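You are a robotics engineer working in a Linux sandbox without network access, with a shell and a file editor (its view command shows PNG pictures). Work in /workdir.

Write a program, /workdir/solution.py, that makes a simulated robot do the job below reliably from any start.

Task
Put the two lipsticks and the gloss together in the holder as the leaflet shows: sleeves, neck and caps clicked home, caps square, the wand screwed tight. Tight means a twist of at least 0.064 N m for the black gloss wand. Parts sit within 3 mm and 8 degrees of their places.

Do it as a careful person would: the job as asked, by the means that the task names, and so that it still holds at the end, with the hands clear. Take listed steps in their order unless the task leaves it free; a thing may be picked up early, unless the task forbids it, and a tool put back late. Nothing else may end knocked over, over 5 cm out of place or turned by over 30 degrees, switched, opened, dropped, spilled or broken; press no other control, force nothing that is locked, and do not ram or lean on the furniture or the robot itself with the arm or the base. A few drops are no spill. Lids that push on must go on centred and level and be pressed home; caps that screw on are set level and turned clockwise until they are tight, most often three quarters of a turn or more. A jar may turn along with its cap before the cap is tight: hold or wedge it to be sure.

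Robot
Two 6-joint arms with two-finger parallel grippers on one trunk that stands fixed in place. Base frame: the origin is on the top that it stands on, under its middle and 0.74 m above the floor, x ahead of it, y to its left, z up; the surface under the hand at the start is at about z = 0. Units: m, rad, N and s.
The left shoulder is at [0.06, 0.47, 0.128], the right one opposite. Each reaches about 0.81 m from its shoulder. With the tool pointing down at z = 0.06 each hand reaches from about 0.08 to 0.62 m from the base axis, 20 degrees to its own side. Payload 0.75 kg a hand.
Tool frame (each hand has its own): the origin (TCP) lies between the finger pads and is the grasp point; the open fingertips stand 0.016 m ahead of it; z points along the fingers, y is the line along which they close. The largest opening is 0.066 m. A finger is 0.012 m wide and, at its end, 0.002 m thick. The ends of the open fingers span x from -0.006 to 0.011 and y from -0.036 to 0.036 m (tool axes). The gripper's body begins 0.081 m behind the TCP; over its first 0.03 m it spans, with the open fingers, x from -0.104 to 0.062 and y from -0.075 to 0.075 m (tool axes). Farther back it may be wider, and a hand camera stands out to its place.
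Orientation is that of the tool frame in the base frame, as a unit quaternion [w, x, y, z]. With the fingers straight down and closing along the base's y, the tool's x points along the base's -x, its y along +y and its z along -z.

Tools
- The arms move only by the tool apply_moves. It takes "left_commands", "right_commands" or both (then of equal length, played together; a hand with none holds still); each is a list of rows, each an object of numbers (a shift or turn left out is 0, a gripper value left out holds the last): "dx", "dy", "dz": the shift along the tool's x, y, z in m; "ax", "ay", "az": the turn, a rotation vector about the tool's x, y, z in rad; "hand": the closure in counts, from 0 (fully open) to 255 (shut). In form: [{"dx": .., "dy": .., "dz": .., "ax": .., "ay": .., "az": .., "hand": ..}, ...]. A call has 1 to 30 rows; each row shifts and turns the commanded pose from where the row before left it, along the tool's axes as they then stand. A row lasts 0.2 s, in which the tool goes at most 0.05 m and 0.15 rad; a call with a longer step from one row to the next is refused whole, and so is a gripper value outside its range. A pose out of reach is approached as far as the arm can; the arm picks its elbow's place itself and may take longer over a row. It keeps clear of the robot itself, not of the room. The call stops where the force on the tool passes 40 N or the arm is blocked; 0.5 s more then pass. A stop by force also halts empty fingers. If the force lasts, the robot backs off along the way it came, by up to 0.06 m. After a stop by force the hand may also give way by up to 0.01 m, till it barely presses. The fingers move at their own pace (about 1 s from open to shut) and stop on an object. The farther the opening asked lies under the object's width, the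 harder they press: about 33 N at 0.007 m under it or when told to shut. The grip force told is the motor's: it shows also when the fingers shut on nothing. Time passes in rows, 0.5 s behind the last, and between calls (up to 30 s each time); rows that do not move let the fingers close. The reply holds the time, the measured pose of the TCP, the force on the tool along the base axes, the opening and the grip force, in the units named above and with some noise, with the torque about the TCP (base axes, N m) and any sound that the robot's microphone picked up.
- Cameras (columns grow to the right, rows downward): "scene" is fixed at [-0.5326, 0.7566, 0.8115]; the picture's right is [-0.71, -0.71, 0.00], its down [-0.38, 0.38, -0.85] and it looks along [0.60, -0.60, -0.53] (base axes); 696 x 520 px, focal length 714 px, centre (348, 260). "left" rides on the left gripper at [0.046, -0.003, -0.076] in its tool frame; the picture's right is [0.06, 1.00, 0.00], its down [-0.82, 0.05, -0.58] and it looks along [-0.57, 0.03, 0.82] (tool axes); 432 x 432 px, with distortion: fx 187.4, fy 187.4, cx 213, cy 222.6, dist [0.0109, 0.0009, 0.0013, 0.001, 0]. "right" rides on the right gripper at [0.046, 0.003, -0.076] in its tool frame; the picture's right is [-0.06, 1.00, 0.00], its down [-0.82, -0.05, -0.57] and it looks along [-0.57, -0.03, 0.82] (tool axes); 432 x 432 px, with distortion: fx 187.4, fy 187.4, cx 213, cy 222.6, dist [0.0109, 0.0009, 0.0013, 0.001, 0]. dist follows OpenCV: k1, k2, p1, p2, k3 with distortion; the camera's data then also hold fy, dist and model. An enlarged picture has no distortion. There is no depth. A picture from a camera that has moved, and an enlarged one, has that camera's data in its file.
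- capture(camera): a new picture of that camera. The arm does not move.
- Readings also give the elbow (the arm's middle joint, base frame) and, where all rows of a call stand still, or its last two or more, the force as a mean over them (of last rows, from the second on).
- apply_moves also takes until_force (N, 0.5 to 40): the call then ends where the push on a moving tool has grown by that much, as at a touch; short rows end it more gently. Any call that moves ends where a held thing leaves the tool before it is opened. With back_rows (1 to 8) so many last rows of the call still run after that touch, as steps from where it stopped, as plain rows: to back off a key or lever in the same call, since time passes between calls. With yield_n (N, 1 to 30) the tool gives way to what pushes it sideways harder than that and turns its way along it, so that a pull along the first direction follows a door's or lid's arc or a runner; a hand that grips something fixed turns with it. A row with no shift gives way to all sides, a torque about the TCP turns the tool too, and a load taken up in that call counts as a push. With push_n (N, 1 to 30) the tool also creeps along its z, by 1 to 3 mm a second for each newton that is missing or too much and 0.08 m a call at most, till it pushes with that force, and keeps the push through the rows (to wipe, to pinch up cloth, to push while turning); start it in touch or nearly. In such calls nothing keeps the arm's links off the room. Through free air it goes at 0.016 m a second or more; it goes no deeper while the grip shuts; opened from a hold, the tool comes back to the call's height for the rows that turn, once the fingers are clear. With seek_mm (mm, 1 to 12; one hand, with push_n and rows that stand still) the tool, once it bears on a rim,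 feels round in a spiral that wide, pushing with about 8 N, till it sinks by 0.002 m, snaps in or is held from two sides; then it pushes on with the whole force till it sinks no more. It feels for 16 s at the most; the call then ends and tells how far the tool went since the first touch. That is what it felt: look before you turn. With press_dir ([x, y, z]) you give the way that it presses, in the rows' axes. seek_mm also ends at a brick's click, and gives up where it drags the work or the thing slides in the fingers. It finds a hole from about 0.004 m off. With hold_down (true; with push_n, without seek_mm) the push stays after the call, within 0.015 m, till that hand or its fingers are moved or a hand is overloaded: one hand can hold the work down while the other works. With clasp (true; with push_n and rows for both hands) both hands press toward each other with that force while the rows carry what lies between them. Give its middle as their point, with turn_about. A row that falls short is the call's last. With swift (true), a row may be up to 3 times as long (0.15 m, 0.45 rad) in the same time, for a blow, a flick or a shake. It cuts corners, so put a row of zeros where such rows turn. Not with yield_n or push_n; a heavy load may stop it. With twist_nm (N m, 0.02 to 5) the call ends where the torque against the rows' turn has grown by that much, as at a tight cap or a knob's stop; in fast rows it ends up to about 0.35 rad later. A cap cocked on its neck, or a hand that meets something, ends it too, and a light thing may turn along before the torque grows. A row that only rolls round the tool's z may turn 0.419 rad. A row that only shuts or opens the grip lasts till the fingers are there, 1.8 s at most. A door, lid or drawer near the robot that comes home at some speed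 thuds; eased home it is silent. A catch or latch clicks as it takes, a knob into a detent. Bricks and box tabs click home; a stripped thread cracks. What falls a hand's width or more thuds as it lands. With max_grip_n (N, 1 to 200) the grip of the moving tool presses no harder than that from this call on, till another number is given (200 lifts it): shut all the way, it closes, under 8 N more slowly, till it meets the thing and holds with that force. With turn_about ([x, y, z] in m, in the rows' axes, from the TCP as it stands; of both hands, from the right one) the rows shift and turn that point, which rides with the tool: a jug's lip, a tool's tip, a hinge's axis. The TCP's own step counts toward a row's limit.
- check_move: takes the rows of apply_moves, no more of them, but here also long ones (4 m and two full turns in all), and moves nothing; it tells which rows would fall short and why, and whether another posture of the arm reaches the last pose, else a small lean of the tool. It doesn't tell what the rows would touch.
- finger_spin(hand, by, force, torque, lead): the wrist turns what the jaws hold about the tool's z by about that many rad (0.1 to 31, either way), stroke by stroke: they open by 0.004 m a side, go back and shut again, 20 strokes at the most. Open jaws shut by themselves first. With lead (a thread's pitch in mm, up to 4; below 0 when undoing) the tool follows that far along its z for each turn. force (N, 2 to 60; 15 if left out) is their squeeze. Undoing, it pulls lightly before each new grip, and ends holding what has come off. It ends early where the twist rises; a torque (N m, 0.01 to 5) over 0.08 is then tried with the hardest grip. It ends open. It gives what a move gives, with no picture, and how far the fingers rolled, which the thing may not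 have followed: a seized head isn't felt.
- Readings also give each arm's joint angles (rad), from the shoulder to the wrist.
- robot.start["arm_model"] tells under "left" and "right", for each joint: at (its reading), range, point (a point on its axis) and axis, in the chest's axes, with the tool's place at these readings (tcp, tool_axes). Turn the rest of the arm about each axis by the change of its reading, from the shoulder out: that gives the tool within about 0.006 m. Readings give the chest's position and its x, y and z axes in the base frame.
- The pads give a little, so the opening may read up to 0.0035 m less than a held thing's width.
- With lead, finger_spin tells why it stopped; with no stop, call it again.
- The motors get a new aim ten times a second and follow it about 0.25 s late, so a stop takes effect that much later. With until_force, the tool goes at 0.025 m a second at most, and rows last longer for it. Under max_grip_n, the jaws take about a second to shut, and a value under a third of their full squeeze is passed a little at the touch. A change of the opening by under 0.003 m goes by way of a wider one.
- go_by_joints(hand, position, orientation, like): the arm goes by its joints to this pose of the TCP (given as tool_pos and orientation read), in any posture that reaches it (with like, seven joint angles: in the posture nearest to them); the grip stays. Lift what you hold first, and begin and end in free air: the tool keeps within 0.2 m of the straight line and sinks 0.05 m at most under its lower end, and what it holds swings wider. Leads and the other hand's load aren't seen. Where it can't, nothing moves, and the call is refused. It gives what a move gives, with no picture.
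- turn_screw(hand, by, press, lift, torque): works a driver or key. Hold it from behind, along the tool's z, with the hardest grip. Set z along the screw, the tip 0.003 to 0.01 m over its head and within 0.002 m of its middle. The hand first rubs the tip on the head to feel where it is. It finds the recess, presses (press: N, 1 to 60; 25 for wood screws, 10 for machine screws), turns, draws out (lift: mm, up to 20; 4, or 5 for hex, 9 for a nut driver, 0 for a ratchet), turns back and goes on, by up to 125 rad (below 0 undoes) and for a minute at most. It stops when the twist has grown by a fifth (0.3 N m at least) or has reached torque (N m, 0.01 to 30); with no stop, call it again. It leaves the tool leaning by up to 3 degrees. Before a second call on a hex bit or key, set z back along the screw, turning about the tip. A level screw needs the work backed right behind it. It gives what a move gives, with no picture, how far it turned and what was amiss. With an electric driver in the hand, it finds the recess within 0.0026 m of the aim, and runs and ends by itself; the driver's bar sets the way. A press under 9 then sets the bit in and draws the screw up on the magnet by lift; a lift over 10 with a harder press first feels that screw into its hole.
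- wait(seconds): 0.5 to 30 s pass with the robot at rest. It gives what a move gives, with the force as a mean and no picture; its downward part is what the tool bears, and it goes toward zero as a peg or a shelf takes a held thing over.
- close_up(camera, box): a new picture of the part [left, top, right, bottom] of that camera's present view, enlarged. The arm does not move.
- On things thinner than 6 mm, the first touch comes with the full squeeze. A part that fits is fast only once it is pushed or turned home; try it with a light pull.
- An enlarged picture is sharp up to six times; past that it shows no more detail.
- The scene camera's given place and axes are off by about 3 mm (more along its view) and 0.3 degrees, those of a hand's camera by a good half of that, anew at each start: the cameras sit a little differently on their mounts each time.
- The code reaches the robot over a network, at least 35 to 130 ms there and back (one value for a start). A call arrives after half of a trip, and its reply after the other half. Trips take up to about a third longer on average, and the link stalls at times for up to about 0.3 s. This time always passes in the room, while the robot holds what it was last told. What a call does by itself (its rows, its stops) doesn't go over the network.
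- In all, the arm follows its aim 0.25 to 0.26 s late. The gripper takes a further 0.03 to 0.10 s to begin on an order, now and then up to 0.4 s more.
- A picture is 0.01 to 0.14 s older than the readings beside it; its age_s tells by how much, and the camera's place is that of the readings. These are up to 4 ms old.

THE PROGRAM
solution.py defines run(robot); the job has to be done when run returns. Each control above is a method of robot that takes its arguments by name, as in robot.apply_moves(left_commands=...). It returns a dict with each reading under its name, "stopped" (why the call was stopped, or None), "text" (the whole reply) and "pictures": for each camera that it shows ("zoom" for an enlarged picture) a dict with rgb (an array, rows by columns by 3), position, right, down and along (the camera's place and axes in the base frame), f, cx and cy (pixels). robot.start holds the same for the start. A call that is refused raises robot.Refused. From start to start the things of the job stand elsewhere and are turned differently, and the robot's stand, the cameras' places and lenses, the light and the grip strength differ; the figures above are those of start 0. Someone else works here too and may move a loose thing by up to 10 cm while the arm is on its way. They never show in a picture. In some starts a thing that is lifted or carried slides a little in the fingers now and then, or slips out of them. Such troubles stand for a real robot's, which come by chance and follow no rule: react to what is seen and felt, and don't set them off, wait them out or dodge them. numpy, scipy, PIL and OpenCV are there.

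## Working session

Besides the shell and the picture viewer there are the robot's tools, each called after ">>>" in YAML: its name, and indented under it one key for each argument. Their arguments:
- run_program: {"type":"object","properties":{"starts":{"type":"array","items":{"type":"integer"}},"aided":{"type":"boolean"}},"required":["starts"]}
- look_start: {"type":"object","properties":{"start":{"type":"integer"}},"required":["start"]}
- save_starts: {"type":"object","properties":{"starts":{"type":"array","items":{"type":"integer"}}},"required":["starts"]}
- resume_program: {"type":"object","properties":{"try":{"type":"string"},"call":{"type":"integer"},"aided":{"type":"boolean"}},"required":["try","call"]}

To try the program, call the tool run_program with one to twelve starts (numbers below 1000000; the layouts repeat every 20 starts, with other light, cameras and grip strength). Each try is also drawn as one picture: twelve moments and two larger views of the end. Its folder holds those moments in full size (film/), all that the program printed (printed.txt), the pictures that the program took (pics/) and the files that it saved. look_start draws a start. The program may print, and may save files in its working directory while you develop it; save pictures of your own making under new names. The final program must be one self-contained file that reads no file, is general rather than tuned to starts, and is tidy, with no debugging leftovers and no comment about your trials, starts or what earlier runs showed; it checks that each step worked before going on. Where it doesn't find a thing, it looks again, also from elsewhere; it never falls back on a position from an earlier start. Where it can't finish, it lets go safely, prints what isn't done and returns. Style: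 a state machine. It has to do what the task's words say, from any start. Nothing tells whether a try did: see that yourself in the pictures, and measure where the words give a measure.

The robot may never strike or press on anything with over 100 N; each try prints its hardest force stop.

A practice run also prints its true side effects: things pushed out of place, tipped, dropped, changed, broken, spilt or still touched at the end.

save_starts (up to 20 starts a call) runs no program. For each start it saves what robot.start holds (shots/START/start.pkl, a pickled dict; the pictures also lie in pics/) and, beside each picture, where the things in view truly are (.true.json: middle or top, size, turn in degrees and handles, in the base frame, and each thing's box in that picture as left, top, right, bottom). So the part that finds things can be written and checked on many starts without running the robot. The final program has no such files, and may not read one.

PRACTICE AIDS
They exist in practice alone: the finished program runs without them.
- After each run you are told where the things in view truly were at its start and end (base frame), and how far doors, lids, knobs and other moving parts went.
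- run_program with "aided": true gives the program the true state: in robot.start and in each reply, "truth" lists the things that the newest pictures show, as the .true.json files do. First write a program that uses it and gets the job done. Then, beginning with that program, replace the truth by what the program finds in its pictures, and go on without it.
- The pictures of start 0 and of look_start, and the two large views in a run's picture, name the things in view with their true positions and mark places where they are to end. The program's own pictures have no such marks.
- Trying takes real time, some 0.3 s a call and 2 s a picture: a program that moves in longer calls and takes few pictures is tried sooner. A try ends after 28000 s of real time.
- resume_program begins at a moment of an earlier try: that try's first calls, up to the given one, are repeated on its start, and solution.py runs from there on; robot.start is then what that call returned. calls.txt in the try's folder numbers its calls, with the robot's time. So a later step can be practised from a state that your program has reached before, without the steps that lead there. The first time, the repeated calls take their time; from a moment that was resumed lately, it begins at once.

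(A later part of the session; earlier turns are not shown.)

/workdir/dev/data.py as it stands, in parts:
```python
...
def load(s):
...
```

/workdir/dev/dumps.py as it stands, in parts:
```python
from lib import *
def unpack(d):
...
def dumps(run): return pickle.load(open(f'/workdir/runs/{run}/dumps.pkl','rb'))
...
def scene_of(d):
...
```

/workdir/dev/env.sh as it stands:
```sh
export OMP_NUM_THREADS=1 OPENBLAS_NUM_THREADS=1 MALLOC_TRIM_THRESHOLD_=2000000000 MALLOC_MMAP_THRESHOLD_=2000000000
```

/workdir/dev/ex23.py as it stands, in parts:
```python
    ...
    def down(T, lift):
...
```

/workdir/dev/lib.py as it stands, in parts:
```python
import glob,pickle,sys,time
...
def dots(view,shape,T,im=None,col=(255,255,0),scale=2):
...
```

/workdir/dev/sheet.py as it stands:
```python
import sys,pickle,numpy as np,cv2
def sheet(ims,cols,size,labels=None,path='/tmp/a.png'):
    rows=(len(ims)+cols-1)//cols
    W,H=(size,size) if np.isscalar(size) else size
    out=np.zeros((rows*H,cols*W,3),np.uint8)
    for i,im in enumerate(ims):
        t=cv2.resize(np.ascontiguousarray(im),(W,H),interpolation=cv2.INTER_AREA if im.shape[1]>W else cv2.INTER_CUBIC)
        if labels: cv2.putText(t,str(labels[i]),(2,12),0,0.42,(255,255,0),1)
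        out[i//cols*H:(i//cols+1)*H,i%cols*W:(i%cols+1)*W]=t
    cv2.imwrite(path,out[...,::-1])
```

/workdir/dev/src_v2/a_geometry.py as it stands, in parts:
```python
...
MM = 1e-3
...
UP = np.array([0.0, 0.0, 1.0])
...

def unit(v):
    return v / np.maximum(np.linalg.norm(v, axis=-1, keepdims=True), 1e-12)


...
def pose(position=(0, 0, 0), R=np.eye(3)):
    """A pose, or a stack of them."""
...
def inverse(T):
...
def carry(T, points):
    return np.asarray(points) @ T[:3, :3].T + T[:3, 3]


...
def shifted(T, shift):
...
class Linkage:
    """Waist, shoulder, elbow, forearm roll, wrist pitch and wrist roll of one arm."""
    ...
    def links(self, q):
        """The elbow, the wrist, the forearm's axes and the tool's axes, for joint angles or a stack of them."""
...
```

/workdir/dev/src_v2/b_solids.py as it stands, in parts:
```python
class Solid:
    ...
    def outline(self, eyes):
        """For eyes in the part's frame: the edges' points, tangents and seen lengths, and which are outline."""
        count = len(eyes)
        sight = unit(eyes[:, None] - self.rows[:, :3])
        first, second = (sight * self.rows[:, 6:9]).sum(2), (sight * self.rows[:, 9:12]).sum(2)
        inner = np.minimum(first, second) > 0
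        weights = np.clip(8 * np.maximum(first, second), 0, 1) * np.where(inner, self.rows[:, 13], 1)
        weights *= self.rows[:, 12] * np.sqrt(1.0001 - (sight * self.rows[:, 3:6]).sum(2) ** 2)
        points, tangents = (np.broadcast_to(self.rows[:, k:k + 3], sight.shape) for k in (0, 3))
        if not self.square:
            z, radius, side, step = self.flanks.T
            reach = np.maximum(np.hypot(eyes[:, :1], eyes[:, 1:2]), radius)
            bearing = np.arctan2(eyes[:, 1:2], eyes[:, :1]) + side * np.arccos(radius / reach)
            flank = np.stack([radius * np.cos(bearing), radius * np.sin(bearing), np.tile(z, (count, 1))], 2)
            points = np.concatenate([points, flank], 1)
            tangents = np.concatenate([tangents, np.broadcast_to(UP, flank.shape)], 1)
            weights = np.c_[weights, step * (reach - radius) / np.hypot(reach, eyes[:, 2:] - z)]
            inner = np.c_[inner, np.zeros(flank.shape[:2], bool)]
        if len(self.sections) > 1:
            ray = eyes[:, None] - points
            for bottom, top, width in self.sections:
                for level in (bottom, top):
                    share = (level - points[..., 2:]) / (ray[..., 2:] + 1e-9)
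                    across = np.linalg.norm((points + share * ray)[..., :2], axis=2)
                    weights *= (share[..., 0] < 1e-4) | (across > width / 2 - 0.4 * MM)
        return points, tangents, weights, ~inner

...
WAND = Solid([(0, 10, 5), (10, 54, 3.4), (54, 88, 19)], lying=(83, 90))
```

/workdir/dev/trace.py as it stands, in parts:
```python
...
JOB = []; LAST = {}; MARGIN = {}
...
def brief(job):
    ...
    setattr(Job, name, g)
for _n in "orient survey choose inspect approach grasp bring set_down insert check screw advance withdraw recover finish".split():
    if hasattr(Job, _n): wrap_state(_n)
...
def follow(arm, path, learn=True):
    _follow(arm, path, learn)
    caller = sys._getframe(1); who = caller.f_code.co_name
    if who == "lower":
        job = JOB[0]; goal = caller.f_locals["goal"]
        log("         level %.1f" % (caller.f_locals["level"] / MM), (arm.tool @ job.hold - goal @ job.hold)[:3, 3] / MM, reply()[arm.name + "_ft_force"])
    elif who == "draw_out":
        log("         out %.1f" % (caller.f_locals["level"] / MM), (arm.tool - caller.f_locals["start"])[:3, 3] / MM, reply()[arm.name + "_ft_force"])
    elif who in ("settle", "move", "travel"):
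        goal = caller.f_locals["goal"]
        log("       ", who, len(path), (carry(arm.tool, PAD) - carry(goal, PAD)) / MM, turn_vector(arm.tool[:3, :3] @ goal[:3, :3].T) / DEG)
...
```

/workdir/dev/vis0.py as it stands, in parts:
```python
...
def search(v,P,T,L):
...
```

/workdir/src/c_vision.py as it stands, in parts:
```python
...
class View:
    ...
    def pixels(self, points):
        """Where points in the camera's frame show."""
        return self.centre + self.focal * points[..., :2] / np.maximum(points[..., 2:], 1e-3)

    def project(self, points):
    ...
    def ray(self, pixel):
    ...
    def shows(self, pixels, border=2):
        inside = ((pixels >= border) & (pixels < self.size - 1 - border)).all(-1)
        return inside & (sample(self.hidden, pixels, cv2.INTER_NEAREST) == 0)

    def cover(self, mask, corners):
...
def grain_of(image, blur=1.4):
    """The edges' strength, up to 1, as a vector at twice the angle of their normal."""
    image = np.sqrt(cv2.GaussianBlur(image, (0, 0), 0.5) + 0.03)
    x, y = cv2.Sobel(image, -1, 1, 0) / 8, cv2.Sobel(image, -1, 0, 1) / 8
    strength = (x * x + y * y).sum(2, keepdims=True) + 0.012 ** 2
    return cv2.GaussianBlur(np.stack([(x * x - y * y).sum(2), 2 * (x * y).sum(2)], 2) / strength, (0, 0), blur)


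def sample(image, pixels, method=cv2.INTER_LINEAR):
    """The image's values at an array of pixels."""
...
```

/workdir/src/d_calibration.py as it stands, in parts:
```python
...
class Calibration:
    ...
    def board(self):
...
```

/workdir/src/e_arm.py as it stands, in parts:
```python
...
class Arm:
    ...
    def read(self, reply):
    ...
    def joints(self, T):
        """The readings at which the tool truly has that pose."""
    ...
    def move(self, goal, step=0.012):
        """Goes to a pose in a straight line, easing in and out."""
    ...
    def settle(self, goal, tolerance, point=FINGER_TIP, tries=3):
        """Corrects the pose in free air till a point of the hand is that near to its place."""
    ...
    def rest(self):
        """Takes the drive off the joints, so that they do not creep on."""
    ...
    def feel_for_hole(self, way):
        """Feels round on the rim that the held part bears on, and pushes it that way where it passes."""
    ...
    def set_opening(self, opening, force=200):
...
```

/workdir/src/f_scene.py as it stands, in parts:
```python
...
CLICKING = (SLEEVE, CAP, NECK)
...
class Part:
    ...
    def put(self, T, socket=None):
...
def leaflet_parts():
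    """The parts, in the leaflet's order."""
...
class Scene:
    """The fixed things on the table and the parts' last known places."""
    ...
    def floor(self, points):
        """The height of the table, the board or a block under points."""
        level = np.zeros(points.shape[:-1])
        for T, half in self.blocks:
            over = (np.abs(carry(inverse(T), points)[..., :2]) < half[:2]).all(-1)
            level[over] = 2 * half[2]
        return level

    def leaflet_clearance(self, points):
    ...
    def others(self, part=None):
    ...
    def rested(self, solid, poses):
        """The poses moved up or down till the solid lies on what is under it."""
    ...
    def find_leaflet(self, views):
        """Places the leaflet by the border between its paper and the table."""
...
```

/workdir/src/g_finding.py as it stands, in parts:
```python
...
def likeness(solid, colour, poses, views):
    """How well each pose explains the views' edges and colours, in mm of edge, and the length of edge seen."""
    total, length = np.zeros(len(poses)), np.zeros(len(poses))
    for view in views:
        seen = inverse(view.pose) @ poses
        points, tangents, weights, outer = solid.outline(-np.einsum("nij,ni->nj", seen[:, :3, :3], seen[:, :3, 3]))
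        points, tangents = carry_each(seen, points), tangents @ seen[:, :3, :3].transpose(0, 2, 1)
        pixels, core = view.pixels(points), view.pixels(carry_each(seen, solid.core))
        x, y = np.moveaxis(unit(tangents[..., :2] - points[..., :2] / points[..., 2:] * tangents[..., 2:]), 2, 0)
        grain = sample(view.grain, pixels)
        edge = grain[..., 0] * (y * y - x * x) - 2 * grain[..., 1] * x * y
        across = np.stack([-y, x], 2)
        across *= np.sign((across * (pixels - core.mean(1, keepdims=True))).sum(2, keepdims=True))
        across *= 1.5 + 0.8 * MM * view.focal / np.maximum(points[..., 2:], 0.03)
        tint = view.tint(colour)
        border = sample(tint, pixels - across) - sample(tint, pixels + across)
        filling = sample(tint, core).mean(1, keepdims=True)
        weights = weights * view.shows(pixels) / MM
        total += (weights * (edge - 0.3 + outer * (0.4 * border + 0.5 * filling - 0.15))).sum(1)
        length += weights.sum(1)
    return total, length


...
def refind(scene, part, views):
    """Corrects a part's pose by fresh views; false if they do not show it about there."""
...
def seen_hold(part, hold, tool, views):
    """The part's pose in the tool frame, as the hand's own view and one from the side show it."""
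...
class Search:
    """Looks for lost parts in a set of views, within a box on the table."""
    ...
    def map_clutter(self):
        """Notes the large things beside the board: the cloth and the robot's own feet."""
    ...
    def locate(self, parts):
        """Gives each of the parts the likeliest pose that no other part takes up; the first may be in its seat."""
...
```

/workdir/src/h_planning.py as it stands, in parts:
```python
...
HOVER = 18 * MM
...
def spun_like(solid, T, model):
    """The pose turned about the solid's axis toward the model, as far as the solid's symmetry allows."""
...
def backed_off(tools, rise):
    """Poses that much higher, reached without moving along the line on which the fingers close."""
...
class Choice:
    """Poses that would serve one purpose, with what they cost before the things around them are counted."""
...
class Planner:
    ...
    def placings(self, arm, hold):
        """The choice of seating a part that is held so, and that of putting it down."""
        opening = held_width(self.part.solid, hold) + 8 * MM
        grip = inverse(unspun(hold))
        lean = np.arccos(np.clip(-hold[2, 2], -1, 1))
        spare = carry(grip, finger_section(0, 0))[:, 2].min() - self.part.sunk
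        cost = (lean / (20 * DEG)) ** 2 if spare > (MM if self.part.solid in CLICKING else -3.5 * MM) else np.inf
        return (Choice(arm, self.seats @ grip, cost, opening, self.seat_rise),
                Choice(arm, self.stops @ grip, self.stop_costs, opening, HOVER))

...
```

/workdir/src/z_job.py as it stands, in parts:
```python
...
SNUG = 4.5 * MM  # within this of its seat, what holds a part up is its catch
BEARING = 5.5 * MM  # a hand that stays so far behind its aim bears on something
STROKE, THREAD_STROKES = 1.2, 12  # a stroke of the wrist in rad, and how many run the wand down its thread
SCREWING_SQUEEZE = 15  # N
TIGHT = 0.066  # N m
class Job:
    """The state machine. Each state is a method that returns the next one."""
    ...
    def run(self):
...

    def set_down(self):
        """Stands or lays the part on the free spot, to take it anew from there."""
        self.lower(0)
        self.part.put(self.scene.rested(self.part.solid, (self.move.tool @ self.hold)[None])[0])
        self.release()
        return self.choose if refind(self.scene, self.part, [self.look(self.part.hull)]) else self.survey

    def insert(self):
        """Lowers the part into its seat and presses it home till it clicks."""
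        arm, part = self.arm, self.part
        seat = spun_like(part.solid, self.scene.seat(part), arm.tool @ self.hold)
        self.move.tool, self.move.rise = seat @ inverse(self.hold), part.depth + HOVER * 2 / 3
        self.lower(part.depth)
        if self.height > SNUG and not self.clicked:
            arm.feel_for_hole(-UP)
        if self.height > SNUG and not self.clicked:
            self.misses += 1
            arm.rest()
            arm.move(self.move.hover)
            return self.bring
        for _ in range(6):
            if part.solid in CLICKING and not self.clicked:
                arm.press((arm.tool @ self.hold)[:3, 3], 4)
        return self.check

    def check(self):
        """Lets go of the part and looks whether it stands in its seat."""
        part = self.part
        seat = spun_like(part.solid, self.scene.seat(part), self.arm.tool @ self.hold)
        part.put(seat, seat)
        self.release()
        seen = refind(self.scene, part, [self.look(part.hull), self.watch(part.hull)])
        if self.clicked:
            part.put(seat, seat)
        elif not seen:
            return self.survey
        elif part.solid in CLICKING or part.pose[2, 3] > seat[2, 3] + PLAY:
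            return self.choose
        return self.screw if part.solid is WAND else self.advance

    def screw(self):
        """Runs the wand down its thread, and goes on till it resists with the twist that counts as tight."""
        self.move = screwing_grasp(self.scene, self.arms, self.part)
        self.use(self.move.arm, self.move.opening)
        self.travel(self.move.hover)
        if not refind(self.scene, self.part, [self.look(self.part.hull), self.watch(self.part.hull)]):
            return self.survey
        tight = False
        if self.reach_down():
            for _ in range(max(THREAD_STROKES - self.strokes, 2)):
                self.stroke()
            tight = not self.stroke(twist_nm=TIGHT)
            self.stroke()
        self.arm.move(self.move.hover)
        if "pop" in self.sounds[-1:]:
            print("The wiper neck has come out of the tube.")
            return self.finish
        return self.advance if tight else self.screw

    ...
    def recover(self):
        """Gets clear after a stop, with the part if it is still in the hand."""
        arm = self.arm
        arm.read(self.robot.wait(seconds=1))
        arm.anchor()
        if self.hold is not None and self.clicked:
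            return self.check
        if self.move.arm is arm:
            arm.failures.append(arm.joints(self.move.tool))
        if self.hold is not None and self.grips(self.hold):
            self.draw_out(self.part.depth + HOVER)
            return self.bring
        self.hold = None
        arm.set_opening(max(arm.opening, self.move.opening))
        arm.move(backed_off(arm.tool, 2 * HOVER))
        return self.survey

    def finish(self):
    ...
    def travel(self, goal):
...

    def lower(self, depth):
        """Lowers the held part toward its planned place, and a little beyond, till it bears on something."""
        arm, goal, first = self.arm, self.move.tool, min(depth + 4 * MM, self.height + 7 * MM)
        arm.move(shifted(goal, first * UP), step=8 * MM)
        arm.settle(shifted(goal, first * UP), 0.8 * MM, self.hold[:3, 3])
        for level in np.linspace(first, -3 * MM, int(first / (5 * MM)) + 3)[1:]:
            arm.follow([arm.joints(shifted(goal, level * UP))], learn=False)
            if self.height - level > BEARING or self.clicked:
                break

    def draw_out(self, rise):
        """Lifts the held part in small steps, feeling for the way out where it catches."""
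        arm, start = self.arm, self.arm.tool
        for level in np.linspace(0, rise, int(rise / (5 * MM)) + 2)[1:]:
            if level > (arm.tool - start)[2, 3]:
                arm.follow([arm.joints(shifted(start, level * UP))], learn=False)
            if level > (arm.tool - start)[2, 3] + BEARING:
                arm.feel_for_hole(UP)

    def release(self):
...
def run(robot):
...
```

```bash
cd /workdir && sed -n '/^\[583/,/^\[633/p' runs/035_start241/trace.txt | cut -c1-200; sed -n '/^\[109/,/^\[118/p;/^\[175/,/^\[185/p;/^\[247/,/^\[266/p' runs/035_start241/trace.txt | cut -c1-220; grep -n "cpu" runs/035_start241/trace.txt | grep leaflet; tail -3 runs/034*/trace.txt | cut -c1-200
```

```text
[583 t900] advance wiper neck
[583 t900] choose gloss wand
     pick right c0.0 pad [ 378.3 -278.7   89.1] hd 35 tilt 0 roll -0 op 31 cpu 0
[583 t900] approach gloss wand
        travel 6 [ 0.6  1.  -0. ] [ 0.  -0.2  0.3]
     refind True score 0.57 shift [ 0.5  0.2 -1.2] [ 378.7 -278.4   59. ] tilt 0 | true tilt 0 err [ 0.7  0.  -1. ] agree [ 40   0 100]
[587 t904] grasp gloss wand
        settle 1 [-0.2 -0.9  0.7] [ 0.1 -0.1 -0.1]
        move 7 [-0.4 -0.5  0. ] [ 0.  -0.1  0.1]
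         out 4.9 [-1.9 -1.2  4.3] [0.3, 1.1, -8.4]
         out 9.7 [-1.5 -1.1  8.7] [0.8, -0.4, -7.1]
         out 14.6 [-1.9 -1.2 14. ] [0.1, 0.4, -8.6]
         out 19.5 [-1.5 -1.3 17.6] [0.9, 1.4, -8.9]
         out 24.3 [-1.3 -1.5 24.2] [1.0, -0.1, -7.8]
         out 29.2 [-1.9 -1.1 29. ] [1.1, -0.2, -7.5]
         out 34.1 [-1.2 -0.5 33.5] [-8.4, -5.7, -4.9]
         out 38.9 [-1.7 -0.5 37.7] [1.2, 1.6, -7.5]
         out 43.8 [-1.5 -1.1 42.6] [-0.6, -0.2, -6.8]
         out 48.7 [-1.5 -0.7 45.9] [-0.6, 0.4, -7.9]
         out 53.6 [-1.8 -0.8 53.3] [0.7, 0.5, -7.1]
         out 58.4 [-1.  -1.  55.1] [-0.4, -1.0, -6.6]
         out 63.3 [-1.5 -0.5 62.5] [1.1, 0.9, -7.1]
         out 68.2 [-1.4 -0.8 66. ] [-5.1, -3.5, -6.1]
         out 73.0 [-1.  -1.1 71.7] [-2.4, -0.6, -6.4]
     width 17.1
[605 t921] bring gloss wand
        travel 8 [-1.7 -2.8  2.2] [ 0.1  0.  -0.1]
     to right c0.0 pad [ 289.5 -120.8  110.8] hd 60 tilt 2 roll 0 op 27 | hold d[ 2.7  0.1 -0.3] r[ 0.   1.7 -0. ]
     held [ 286.8 -124.7  156.4] tilt 2 | true tilt 0 err [-0.1 -2.8  0.4] <<<
[609 t923] insert gloss wand
        move 3 [0.5 2.  0.6] [ 0.  -0.1 -0. ]
        settle 1 [ 0.6  0.9 -2. ] [-0.2  0.  -0. ]
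        settle 1 [-0.   0.6 -1.7] [ 0.   0.2 -0. ]
        settle 1 [ 0.3 -0.8 -1.1] [-0.3  0.1 -0. ]
         level 59.2 [ 0.1 -0.3 59. ] [7.2, 12.1, 4.4]
         level 54.4 [-0.6 -0.  55.1] [1.0, 3.9, 5.2]
         level 49.6 [ 0.2 -0.  51.3] [1.4, 1.5, 5.6]
         level 44.9 [ 0.4  0.1 45.7] [1.1, 0.8, 5.4]
         level 40.1 [ 0.4  0.4 41.2] [1.3, 1.7, 5.4]
         level 35.3 [ 0.3  0.1 36.5] [1.3, 1.9, 5.0]
         level 30.5 [ 0.  -0.3 32.6] [1.5, 1.0, 6.5]
         level 25.7 [ 0.4  0.5 26.9] [1.1, 2.4, 6.4]
         level 20.9 [-0.   0.  21.1] [1.9, 1.8, 5.7]
         level 16.1 [-0.1 -0.2 16.3] [0.3, 0.6, 4.7]
         level 11.4 [ 0.3  0.2 11.7] [1.3, 0.7, 5.4]
         level 6.6 [0.5 0.9 7.2] [1.2, 1.8, 5.3]
         level 1.8 [0.4 0.9 1.9] [3.9, 4.7, 3.8]
   #627 apply_moves stopped: None heard: pop
         level -3.0 [ 1.3  1.6 -0.6] [-1.8, -3.5, 6.9]
[627 t939] check gloss wand
        move 5 [-0.1 -0.3 -2.1] [-0.1  0.   0. ]
     refind True score 0.64 shift [0.5 0.  0.2] [ 289.8 -120.7   82.2] tilt 0 | true tilt 0 err [-0.2 -0.8  0.2] agree [  0  94 100] [89 85  0]
     thread wand [0.6 0.8 0. ] t0 y114.0 neck [0.6 0.8 0. ] t0 y40.0 diff 74
[633 t943] screw gloss wand
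[109 t158] advance petal case
[109 t158] choose gloss tube
[109 t158] inspect gloss tube
        travel 28 [ 1.6 -0.5  0.5] [ 0.  -0.1 -0.1]
     refind True score 0.67 shift [-0.6 -0.1 -0. ] [ 128.3 -281.6    9.5] tilt 90 | true tilt 90 err [-0.4  0.4 -0.5] agree [  0   0 100]
     [ 128.9 -281.4    9.6] tilt 90 | true tilt 90 err [ 0.2  0.5 -0.4] margin 32
[112 t166] choose gloss tube
     pick right c2.1 pad [ 128.9 -281.4   10.4] hd 11 tilt 55 roll 0 op 31 cpu 1
[112 t166] approach gloss tube
[115 t184] recover gloss tube
        move 5 [ 0.9 -1.4 -4. ] [-0.9 -0.6  0.1]
[118 t188] survey gloss tube
[175 t310] choose gloss tube
     pick right c0.8 pad [ 117.2 -284.5   10. ] hd -169 tilt -35 roll -0 op 31 cpu 1
[175 t310] approach gloss tube
        travel 27 [-0.6 -1.1 -0.8] [-0.   0.5  0.1]
     refind True score 0.92 shift [-0.7 -0.6 -0.1] [ 128.3 -282.8    9.5] tilt 90 | true tilt 90 err [-0.6 -0.7 -0.5] agree [ 30   0 100]
     this way by 0
[179 t319] grasp gloss tube
        settle 1 [ 0.5 -1.3 -1. ] [-0.3 -0.1 -0.3]
        settle 1 [-0.2 -0.8 -0.8] [-0.5 -0.1 -0.1]
[182 t323] recover gloss tube
        move 5 [ 1.8 -0.3 -3.3] [-0.9 -0.4 -0. ]
[185 t327] survey gloss tube
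[247 t460] bring gloss tube
        travel 26 [ 1.3 -0.1  4.3] [ 0.4 -0.6  0.4]
     to right c5.8 pad [ 297.9 -282.9   53.8] hd 120 tilt 76 roll 0 op 27 | hold d[ 0.9 -0.2 -0.2] r[-0.   1.4 -0.2]
     held [ 299.3 -282.7   62. ] tilt 2 | true tilt 1 err [-0.6  1.4  1. ] yaw err 0 true 30.0
[251 t466] set_down gloss tube
        move 4 [-0.2  1.2 -2. ] [-0.1  0.2  0.1]
        settle 1 [-0.4  0.4 -0.6] [-0.1  0.1  0. ]
        settle 1 [-0.3 -0.   0.2] [-0.1 -0.   0.1]
         level 0.5 [-0.5  0.2  0.2] [-5.3, -0.2, 5.1]
         level -3.0 [-0.   0.4 -0.7] [-11.0, 0.6, 11.0]
        move 5 [-0.3  0.7 -0.8] [ 0.1  0.3 -0. ]
     refind True score 0.83 shift [-3.4  6.9  0. ] [ 294.6 -276.1   41. ] tilt 0 | true tilt 0 err [-4.3  8.1  0. ] <<< yaw err -14 true 29.0 agree [58 80 84]
[261 t476] choose gloss tube
     pick right c0.0 pad [ 294.7 -276.1   63. ] hd 15 tilt -0 roll -0 op 31 cpu 1
[261 t476] approach gloss tube
        travel 35 [-0.5  0.   0.6] [ 0.1 -0.3 -0.1]
     refind False score 0.54 shift [ 3.8 -7.5 -0. ] [ 298.5 -283.6   41. ] tilt 0 | true tilt 0 err [-0.5  0.7  0. ] yaw err -5 true 29.0 agree [ 10   0 100]
[266 t487] survey gloss tube
26:     leaflet [168.9   0.1   0. ] board [298.9 -62.3  -5.3 289.2 -62.2  -4.7] cpu 64
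124:     leaflet [168.7  -0.1   0. ] board [299.1 -63.   -5.5 289.4 -62.8  -4.9] cpu 59
168:     leaflet [168.8  -0.    0. ] board [299.2 -63.1  -5.6 289.5 -62.8  -5. ] cpu 52
223:     leaflet [168.7  -0.1   0. ] board [299.3 -63.3  -5.8 289.6 -63.1  -5.3] cpu 59tail: option used in invalid context -- 3
```

```bash
cd /workdir/dev && . ./env.sh && python3 - <<'EOF'
from dumps import *
D=pickle.load(open('/workdir/runs/035_start241/calls.pkl','rb'))
for i,(n,k,r) in enumerate(D['calls']):
    if isinstance(r,dict) and 'out of reach' in r['text']: print(i+1,[l for l in r['text'].split('\n') if 'reach' in l or 'right_joint' in l or 'right_tool_pos' in l or 'right_elbow' in l])
ims=[];lab=[]
for d in dumps('035_start241'):
    if d['kind']=='hold' and 'wand' in d['name']:
        views=[unpack(v) for v in d['views']]; sc,p=scene_of(d); H=seen_hold(p,d['hold'],d['tool'],views)
        print(d['hold'].round(4),H.round(4),d['truth'],[v.agreement for v in views])
        for v in views:
            im=dots(v,p.solid,inverse(v.pose)@d['tool']@d['hold'],col=(0,255,0),scale=3); im=dots(v,p.solid,inverse(v.pose)@d['tool']@H,im,scale=3)
            for q in sc.others(p): im=dots(v,q.solid,inverse(v.pose)@q.pose,im,col=(0,255,255),scale=3)
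            ims.append(im); lab.append('')
    if d['kind']=='refind' and d['state']=='set_down':
        views=[unpack(v) for v in d['views']]; sc,p=scene_of(d); p.pose=d['pose']; v=views[0]
        im=dots(v,p.solid,inverse(v.pose)@p.pose,col=(0,255,0),scale=3); refind(sc,p,views); ims.append(dots(v,p.solid,inverse(v.pose)@p.pose,im,scale=3)); lab.append('set down')
sheet(ims,3,660,lab)
EOF
```

```text
115 ['right_tool_pos: [0.1143, -0.2835, 0.0637]', 'right_joint angles: [2.136, -0.213, 0.0, 2.717, -0.913, 1.175, 2.639]', 'right_elbow: [0.0633, -0.4742, 0.4342]', "right hand out of reach, approached as far as the arm can: row 4 (row 4: the arm would meet the robot's body; short by 0.009 m and 0.07 rad)"]
182 ['right_tool_pos: [0.1025, -0.2929, 0.0386]', 'right_joint angles: [1.953, -0.279, 0.0, 2.704, -0.689, 0.979, -0.901]', 'right_elbow: [0.0714, -0.4944, 0.4314]', "right hand out of reach, approached as far as the arm can: row 3 (row 3: the arm would meet the robot's body; short by 0.007 m and 0.0 rad)"]
[[-0.783 -0.622 -0.002  0.003]
 [-0.622  0.783  0.     0.   ]
 [ 0.001  0.001 -1.     0.086]
 [ 0.     0.     0.     1.   ]] [[-0.783 -0.622 -0.031  0.006]
 [-0.622  0.783  0.001  0.   ]
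 [ 0.024  0.02  -1.     0.086]
 [ 0.     0.     0.     1.   ]] {'name': 'black gloss wand', 'centre': array([ 0.287, -0.122,  0.156]), 'size': [0.019, 0.019, 0.088], 'yaw': 114.0, 'tilt': 0, 'foot_top_z': [0.112, 0.2], 'fresh': True} [[np.float64(0.0), np.float64(0.8837209302325582), np.float64(0.68)], [np.float64(0.4), np.float64(0.0), np.float64(0.0)]]
```

View /tmp/a.png

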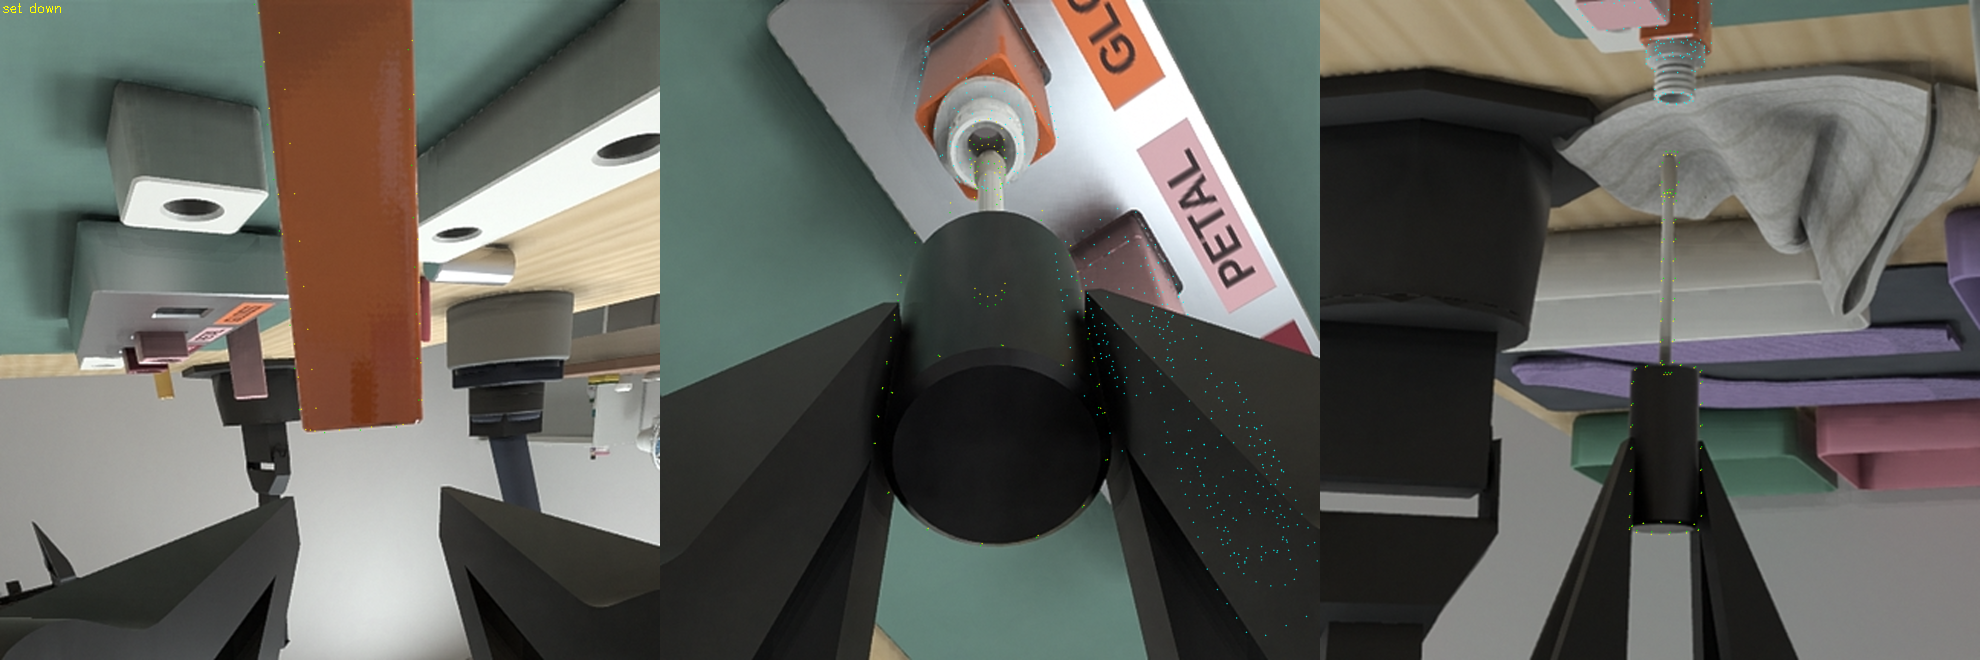

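```bash
cd /workdir/dev && . ./env.sh && python3 - <<'EOF'
from lib import *
import os,glob
rows=[]
for f in sorted(glob.glob('/workdir/runs/0[23]*/calls.pkl')):
    try: D=pickle.load(open(f,'rb'))
    except Exception: continue
    for i,c in enumerate(D['calls']):
        if len(c)<3 or not isinstance(c[2],dict) or c[0]!='apply_moves': continue
        n,k,r=c
        for h in('left','right'):
            if h+'_commands' not in k: continue
            q=np.array(r[h+'_joint angles'])[[0,1,3,4,5,6]]
            L=Linkage((0.06,0.47 if h=='left' else -0.47,0.128)); e,w,_,_=L.links(q)
            m=re.search(r'row \d+: ([^;]*); short by ([\d.]+)',r['text'])
            rows.append((q[2],f[14:26],i+1,h,q,w-L.shoulder,m and m.groups()))
    del D
rows.sort(key=lambda r:-r[0]); seen=set()
for r in rows:
    key=(r[1],round(r[0],2),bool(r[6]))
    if (r[0]>2.62 or r[6]) and key not in seen: seen.add(key); print(r[1:4],r[4].round(2),'wrist r %.0f z %.0f span %.0f'%(np.hypot(*r[5][:2])*1e3,r[5][2]*1e3,np.linalg.norm(r[5])*1e3),r[6])
print([ (j['range']) if isinstance(j,dict) else j for j in [pickle.load(open('/workdir/runs/035_start241/calls.pkl','rb'))['start']['arm_model']['right']['range']]])
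EOF
```

```text
('026_start221', 203, 'right') [ 2.07 -0.28  2.73 -0.88  1.17  2.4 ] wrist r 166 z 74 span 181 None
('035_start241', 114, 'right') [ 2.13 -0.5   2.72 -0.92  1.18  2.64] wrist r 148 z 111 span 185 None
('035_start241', 115, 'right') [ 2.14 -0.21  2.72 -0.91  1.18  2.64] wrist r 173 z 65 span 185 ("the arm would meet the robot's body", '0.009')
('035_start241', 184, 'right') [ 1.95 -0.28  2.7  -0.69  0.98 -0.9 ] wrist r 172 z 78 span 189 None
('026_start221', 226, 'right') [ 2.13 -0.19  2.7  -0.91  1.18  2.63] wrist r 178 z 64 span 189 ("the arm would meet the robot's body", '0.016')
('026_start221', 228, 'right') [ 2.13 -0.19  2.7  -0.91  1.18  2.63] wrist r 178 z 64 span 189 None
('035_start241', 182, 'right') [ 1.95 -0.28  2.7  -0.69  0.98 -0.9 ] wrist r 172 z 79 span 189 ("the arm would meet the robot's body", '0.007')
('026_start221', 123, 'right') [ 2.19 -0.18  2.69 -0.86  1.2   2.64] wrist r 181 z 63 span 192 ("the arm would meet the robot's body", '0.008')
('026_start221', 129, 'right') [ 2.19 -0.18  2.69 -0.86  1.21  2.64] wrist r 181 z 63 span 192 None
('035_start241', 177, 'right') [ 1.95 -0.32  2.69 -0.67  1.   -0.93] wrist r 171 z 88 span 192 None
('026_start221', 216, 'right') [ 2.19 -0.18  2.68 -0.86  1.21  2.64] wrist r 183 z 65 span 195 ("the arm would meet the robot's body", '0.016')
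('026_start221', 219, 'right') [ 2.18 -0.18  2.68 -0.86  1.21  2.64] wrist r 184 z 64 span 195 None
('035_start241', 119, 'right') [ 2.15 -0.36  2.68 -0.85  1.3   2.47] wrist r 169 z 97 span 195 None
('035_start241', 169, 'right') [ 1.62 -0.45  2.67 -0.62  0.91  1.76] wrist r 162 z 115 span 199 None
('026_start221', 301, 'right') [ 2.21 -0.14  2.66 -0.84  1.23  2.64] wrist r 190 z 61 span 200 None
('026_start221', 303, 'right') [ 2.21 -0.13  2.66 -0.84  1.23  2.63] wrist r 191 z 58 span 200 ("the arm would meet the robot's body", '0.009')
('035_start241', 240, 'right') [ 1.63 -0.45  2.66 -0.62  0.92  1.76] wrist r 163 z 117 span 201 None
('035_start241', 185, 'right') [ 1.95 -0.39  2.64 -0.62  1.12 -1.04] wrist r 174 z 111 span 207 None
('035_start241', 241, 'right') [ 1.57 -0.73  2.63 -0.35  0.89 -0.95] wrist r 128 z 165 span 209 None
('026_start232', 197, 'left') [ 1.62  0.86  1.03 -0.73  1.48  1.77] wrist r 550 z 57 span 553 ("the arm would meet the robot's body", '0.008')
('026_start232', 192, 'left') [ 1.64  0.83  1.02 -0.72  1.51  1.77] wrist r 551 z 75 span 556 ("the arm would meet the robot's body", '0.006')
[[[-3.05433, 3.05433], [-1.81514, 1.22173], [0.0, 0.0], [0.03491, 3.10669], [-3.05433, 3.05433], [-1.8326, 2.19911], [-3.05433, 3.05433]]]
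```

```bash
cd /workdir/dev && . ./env.sh && cat > t24.py <<'EOF'
from data import *
import cProfile,pstats
s=int(sys.argv[1]); t0=time.process_time()
cal,survey,close,T=load(s); print('load',time.process_time()-t0,len(survey),[v.tag for v in survey][:6])
enl=[v for v in survey if v.focal>250]; 
def go():
    sc=Scene(cal,leaflet_parts()); sc.find_leaflet(survey); print('leaflet',time.process_time()-t0)
    lost=sc.parts[:-1]; low,high=cal.board[:2,3]+((-0.32,-0.42),(0.24,0.42))
    se=Search(sc,enl,low,high,[p.colour for p in lost]); print('vote',time.process_time()-t0); se.map_clutter(); se.locate(lost); print('locate',time.process_time()-t0)
cProfile.run('go()','/tmp/prof'); pstats.Stats('/tmp/prof').sort_stats('cumtime').print_stats(22)
EOF
python3 t24.py 201 | cut -c1-150 | tail -36
```

```text
load 2.46665412 24 ['survey 0 full', 'survey 0 a', 'survey 0 b', 'survey 1 a', 'survey 1 b', 'survey 2 full']
leaflet 5.456089902
vote 17.739459616999998
locate 65.03045103000001
Mon Dec 21 22:50:56 2026    /tmp/prof

         4761313 function calls (4761303 primitive calls) in 63.073 seconds

   Ordered by: cumulative time
   List reduced from 314 to 22 due to restriction <22>

   ncalls  tottime  percall  cumtime  percall filename:lineno(function)
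        1    0.000    0.000   63.073   63.073 {built-in method builtins.exec}
        1    0.000    0.000   63.073   63.073 <string>:1(<module>)
        1    0.000    0.000   63.073   63.073 /workdir/dev/t24.py:6(go)
        1    0.001    0.001   47.723   47.723 /workdir/src/g_finding.py:260(locate)
       10    0.005    0.001   43.597    4.360 /workdir/src/g_finding.py:239(candidates)
      117    0.072    0.001   22.356    0.191 /workdir/src/g_finding.py:41(climb)
      863    3.431    0.004   20.806    0.024 /workdir/src/g_finding.py:12(likeness)
   109430   12.733    0.000   12.733    0.000 {method 'reduce' of 'numpy.ufunc' objects}
        1    0.006    0.006   12.374   12.374 /workdir/src/g_finding.py:183(__init__)
      929    2.922    0.003   12.355    0.013 /workdir/src/f_scene.py:83(floor)
        5    0.414    0.083   10.843    2.169 /workdir/src/g_finding.py:210(ring_spots)
      807    0.108    0.000   10.230    0.013 /workdir/src/f_scene.py:135(rested)
       91    0.274    0.003    9.799    0.108 /workdir/src/g_finding.py:226(poses_over)
    15860    0.028    0.000    9.694    0.001 /workdir/src/c_vision.py:83(project)
     5244    3.835    0.001    9.251    0.002 /workdir/src/b_solids.py:61(outline)
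    50498    9.202    0.000    9.236    0.000 /workdir/src/a_geometry.py:67(carry)
        1    0.870    0.870    8.848    8.848 /workdir/src/g_finding.py:192(vote)
    38020    7.180    0.000    7.180    0.000 /workdir/src/c_vision.py:79(pixels)
    69342    0.604    0.000    5.915    0.000 /workdir/src/c_vision.py:136(sample)
      164    1.807    0.011    5.647    0.034 /workdir/src/c_vision.py:128(grain_of)
    52493    0.077    0.000    5.601    0.000 {method 'sum' of 'numpy.ndarray' objects}
```

```bash
cd /workdir && python3 - <<'EOF'
def edit(p,*pairs):
    p='/workdir/src/'+p; s=open(p).read()
    for a,b in pairs:
        assert s.count(a)==1,(p,a,s.count(a)); s=s.replace(a,b)
    open(p,'w').write(s)
edit('a_geometry.py',
('''def unit(v):
    return v / np.maximum(np.linalg.norm(v, axis=-1, keepdims=True), 1e-12)
''','''def dot(a, b):
    return np.einsum("...i,...i", a, b)


def unit(v):
    return v / np.sqrt(dot(v, v) + 1e-24)[..., None]
'''),
('''    return np.asarray(points) @ T[:3, :3].T + T[:3, 3]
''','''    return cv2.transform(np.asarray(points, float).reshape(1, -1, 3), T[:3]).reshape(np.shape(points))
'''.replace("cv2.transform(np.asarray(points, float).reshape(1, -1, 3), T[:3]).reshape(np.shape(points))","(np.reshape(points, (-1, 3)) @ T[:3, :3].T + T[:3, 3]).reshape(np.shape(points))")))
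edit('b_solids.py',
("first, second = (sight * self.rows[:, 6:9]).sum(2), (sight * self.rows[:, 9:12]).sum(2)","first, second = dot(sight, self.rows[:, 6:9]), dot(sight, self.rows[:, 9:12])"),
("np.sqrt(1.0001 - (sight * self.rows[:, 3:6]).sum(2) ** 2)","np.sqrt(1.0001 - dot(sight, self.rows[:, 3:6]) ** 2)"),
('''                    share = (level - points[..., 2:]) / (ray[..., 2:] + 1e-9)
                    across = np.linalg.norm((points + share * ray)[..., :2], axis=2)
                    weights *= (share[..., 0] < 1e-4) | (across > width / 2 - 0.4 * MM)
''','''                    share = (level - points[..., 2]) / (ray[..., 2] + 1e-9)
                    x, y = (points[..., k] + share * ray[..., k] for k in (0, 1))
                    weights *= (share < 1e-4) | (x * x + y * y > (width / 2 - 0.4 * MM) ** 2)
'''))
edit('c_vision.py',
('''        return self.centre + self.focal * points[..., :2] / np.maximum(points[..., 2:], 1e-3)
''','''        scale = self.focal / np.maximum(points[..., 2], 1e-3)
        return np.stack([self.centre[k] + scale * points[..., k] for k in (0, 1)], -1)
'''),
('''        inside = ((pixels >= border) & (pixels < self.size - 1 - border)).all(-1)
        return inside & (sample(self.hidden, pixels, cv2.INTER_NEAREST) == 0)
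''','''        wide, high = ((pixels[..., k] >= border) & (pixels[..., k] < self.size[k] - 1 - border) for k in (0, 1))
        return wide & high & (sample(self.hidden, pixels, cv2.INTER_NEAREST) == 0)
'''),
('''    strength = (x * x + y * y).sum(2, keepdims=True) + 0.012 ** 2
    return cv2.GaussianBlur(np.stack([(x * x - y * y).sum(2), 2 * (x * y).sum(2)], 2) / strength, (0, 0), blur)
''','''    xx, yy, xy = dot(x, x), dot(y, y), dot(x, y)
    strength = xx + yy + 0.012 ** 2
    return cv2.GaussianBlur(np.dstack([(xx - yy) / strength, 2 * xy / strength]), (0, 0), blur)
'''))
edit('f_scene.py',
('''        level = np.zeros(points.shape[:-1])
        for T, half in self.blocks:
            over = (np.abs(carry(inverse(T), points)[..., :2]) < half[:2]).all(-1)
            level[over] = 2 * half[2]
        return level
''','''        x, y = points[..., 0].copy(), points[..., 1].copy()
        level = np.zeros(x.shape)
        for T, half in self.blocks:
            wide, long = (np.abs(a * x + b * y + c) < size for (a, b, _, c), size in zip(inverse(T), half[:2]))
            level[wide & long] = 2 * half[2]
        return level
'''))
edit('g_finding.py',
("np.sign((across * (pixels - core.mean(1, keepdims=True))).sum(2, keepdims=True))","np.sign(dot(across, pixels - core.mean(1, keepdims=True)))[..., None]"))
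EOF
cd dev && . ./env.sh && python3 t24.py 201 | cut -c1-150 | tail -34
```

```text
vote 15.451503506999998
locate 46.908924494000004
Mon Dec 21 22:52:58 2026    /tmp/prof

         5560157 function calls (5560147 primitive calls) in 46.138 seconds

   Ordered by: cumulative time
   List reduced from 323 to 22 due to restriction <22>

   ncalls  tottime  percall  cumtime  percall filename:lineno(function)
        1    0.000    0.000   46.138   46.138 {built-in method builtins.exec}
        1    0.000    0.000   46.138   46.138 <string>:1(<module>)
        1    0.000    0.000   46.138   46.138 /workdir/dev/t24.py:6(go)
        1    0.001    0.001   31.250   31.250 /workdir/src/g_finding.py:260(locate)
       10    0.005    0.001   27.601    2.760 /workdir/src/g_finding.py:239(candidates)
      117    0.075    0.001   16.190    0.138 /workdir/src/g_finding.py:41(climb)
      863    3.579    0.004   15.495    0.018 /workdir/src/g_finding.py:12(likeness)
        1    0.008    0.008   11.750   11.750 /workdir/src/g_finding.py:183(__init__)
    15860    0.028    0.000   10.150    0.001 /workdir/src/c_vision.py:84(project)
        1    0.777    0.777    8.654    8.654 /workdir/src/g_finding.py:192(vote)
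    38020    1.789    0.000    7.793    0.000 /workdir/src/c_vision.py:79(pixels)
        5    0.366    0.073    6.576    1.315 /workdir/src/g_finding.py:210(ring_spots)
    69342    0.623    0.000    5.759    0.000 /workdir/src/c_vision.py:138(sample)
     5244    2.425    0.000    5.000    0.001 /workdir/src/b_solids.py:61(outline)
    44924    4.241    0.000    4.546    0.000 /workdir/src/a_geometry.py:71(carry)
       91    0.293    0.003    4.030    0.044 /workdir/src/g_finding.py:226(poses_over)
      807    0.112    0.000    3.521    0.004 /workdir/src/f_scene.py:136(rested)
       10    0.000    0.000    3.393    0.339 /workdir/src/g_finding.py:115(place_part)
       10    0.003    0.000    3.393    0.339 /workdir/src/g_finding.py:104(ways_round)
      929    0.173    0.000    3.151    0.003 /workdir/src/f_scene.py:83(floor)
        1    0.000    0.000    3.129    3.129 /workdir/src/f_scene.py:143(find_leaflet)
```

```bash
cd /workdir && cat > dev/ed.py <<'EOF'
def edit(p,*pairs):
    p='/workdir/'+(p if '/' in p else 'src/'+p); s=open(p).read()
    for a,b in pairs:
        assert s.count(a)==1,(p,a,s.count(a)); s=s.replace(a,b)
    open(p,'w').write(s)
def between(p,a,b,new):
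    p='/workdir/'+(p if '/' in p else 'src/'+p); s=open(p).read()
    i=s.index(a); j=s.index(b,i); open(p,'w').write(s[:i]+new+s[j:])
EOF
cd dev && python3 - <<'EOF'
from ed import *
between('z_job.py','    def set_down(self):','    def check(self):','''    def set_down(self):
        """Stands or lays the part on the free spot, to take it anew from there."""
        self.line_up(0)
        self.lower(-OVERRUN)
        self.part.put(self.scene.rested(self.part.solid, (self.move.tool @ self.hold)[None])[0])
        self.release()
        return self.choose

    def insert(self):
        """Lowers the part into its seat."""
        part = self.part
        seat = spun_like(part.solid, self.scene.seat(part), self.arm.tool @ self.hold)
        self.move.tool, self.move.rise = seat @ inverse(self.hold), part.depth + HOVER * 2 / 3
        self.line_up(part.depth)
        if part.solid is WAND:
            return self.feed if self.lower(part.depth / 2) else self.lift_off
        self.lower(-OVERRUN)
        if self.height > SNUG and not self.clicked:
            self.arm.feel_for_hole(-UP)
        if self.height > SNUG and not self.clicked:
            return self.lift_off
        return self.press if part.solid in CLICKING else self.check

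    def feed(self):
        """Lets the wand the rest of the way down, in a grip so light that the neck guides it."""
        self.arm.set_opening(0, GUIDING_SQUEEZE)
        self.lower(MM)
        return self.check

    def press(self):
        """Presses the part home, harder and harder till it clicks."""
        for _ in range(6):
            if not self.clicked:
                self.arm.press((self.arm.tool @ self.hold)[:3, 3], 4)
        return self.check

    def lift_off(self):
        """Lifts a part that has not gone in, to aim it anew."""
        self.misses += 1
        self.arm.rest()
        self.arm.move(self.move.hover)
        return self.bring

''')
between('z_job.py','    def lower(self, depth):','    def draw_out','''    def line_up(self, depth):
        """Brings the held part exactly over its planned place, a little higher than it has to go down."""
        goal = shifted(self.move.tool, min(depth + 4 * MM, self.height + 7 * MM) * UP)
        self.arm.move(goal, step=8 * MM)
        self.arm.settle(goal, 0.8 * MM, self.hold[:3, 3])

    def lower(self, height):
        """Lowers the held part in small steps to a height over its planned place; false if it clicks or bears before."""
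        for level in np.arange(height, self.height - STEP / 2, STEP)[::-1]:
            self.arm.follow([self.arm.joints(shifted(self.move.tool, level * UP))], learn=False)
            if self.height - level > BEARING or self.clicked:
                return False
        return True

''')
edit('z_job.py',
("for level in np.linspace(0, rise, int(rise / (5 * MM)) + 2)[1:]:","for level in np.arange(STEP, rise + STEP, STEP):"),
('''            self.travel(self.move.hover)
            self.lower(0)
''','''            self.travel(self.move.hover)
            self.line_up(0)
            self.lower(-OVERRUN)
'''),
('''        arm.move(backed_off(arm.tool, 2 * HOVER))
        return self.survey
''','''        arm.move(backed_off(arm.tool, 2 * HOVER))
        return self.choose
'''),
("SCREWING_SQUEEZE = 15  # N","GUIDING_SQUEEZE, SCREWING_SQUEEZE = 3, 15  # N"),
("STROKE, THREAD_STROKES","STEP, OVERRUN = 4.5 * MM, 3 * MM  # a step of a careful move, and how far beyond its end it aims\nSTROKE, THREAD_STROKES"))
edit('h_planning.py',
('''        return (Choice(arm, self.seats @ grip, cost, opening, self.seat_rise),
''','''        tools = self.seats @ grip
        hidden = tools[:, 1, 0] ** 2  # the waiting hand looks along y, and should see a swing between the pads
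        return (Choice(arm, tools, cost + 0.4 * hidden, opening, self.seat_rise),
'''))
edit('dev/trace.py',
('job = JOB[0]; goal = caller.f_locals["goal"]','job = JOB[0]; goal = job.move.tool'),
("set_down insert check","set_down insert feed press lift_off check"))
EOF
cat > /workdir/dev/ex25.py <<'EOF'

# experiment: gloss only, wand fed in with deliberate offsets
_choose = Job.choose
def choose(job):
    job.todo[:] = [p for p in job.todo if p.pocket == -1]
    return _choose(job)
Job.choose = choose
TRIALS = []
_feed = Job.feed
def feed(job):
    global GUIDING_SQUEEZE
    if not TRIALS:
        k = int(job.robot.start["left_tool_pos"][0] * 1e4) % 2
        GUIDING_SQUEEZE = (3, 6)[k]; TRIALS.extend([(0, 0), (2.5, 0), (0, 2.5), (-4, 0), (0, -4), (4, 4), (0, 0)][::-1])
    off = TRIALS[-1]; job.arm.set_opening(0, GUIDING_SQUEEZE)
    job.move.tool = job.move.tool @ pose(np.r_[off, 0] * MM); job.lower(MM)
    print("force", GUIDING_SQUEEZE, "off", off, "w %.1f" % (job.arm.opening / MM), (job.arm.tool @ job.hold - job.scene.seat(job.part))[:3, 3] / MM, end=" ")
    return job.check
Job.feed = feed
_screw = Job.screw
def screw(job):
    return _screw(job)
_check = Job.check
def check(job):
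    nxt = _check(job)
    if job.part.solid is not WAND: return nxt
    print(job.sounds, "est %.1f" % ((job.part.pose[2, 3] - job.scene.seat(job.part)[2, 3]) / MM), brief(job))
    if "pop" in job.sounds: return job.finish
    if len(TRIALS) == 1: return nxt
    TRIALS.pop(); job.visits.clear(); job.part.put(job.scene.seat(job.part), shifted(job.scene.seat(job.part), 2.6 * MM * UP))
    LAST["again"] = True
    return job.choose
Job.check = check
_draw = Job.draw_out
def draw_out(job, rise):
    _draw(job, 70 * MM if LAST.get("again") else rise)
Job.draw_out = draw_out
EOF
cd /workdir && ./mk.sh dev/trace.py dev/ex25.py
```

```text
2229 solution.py
```

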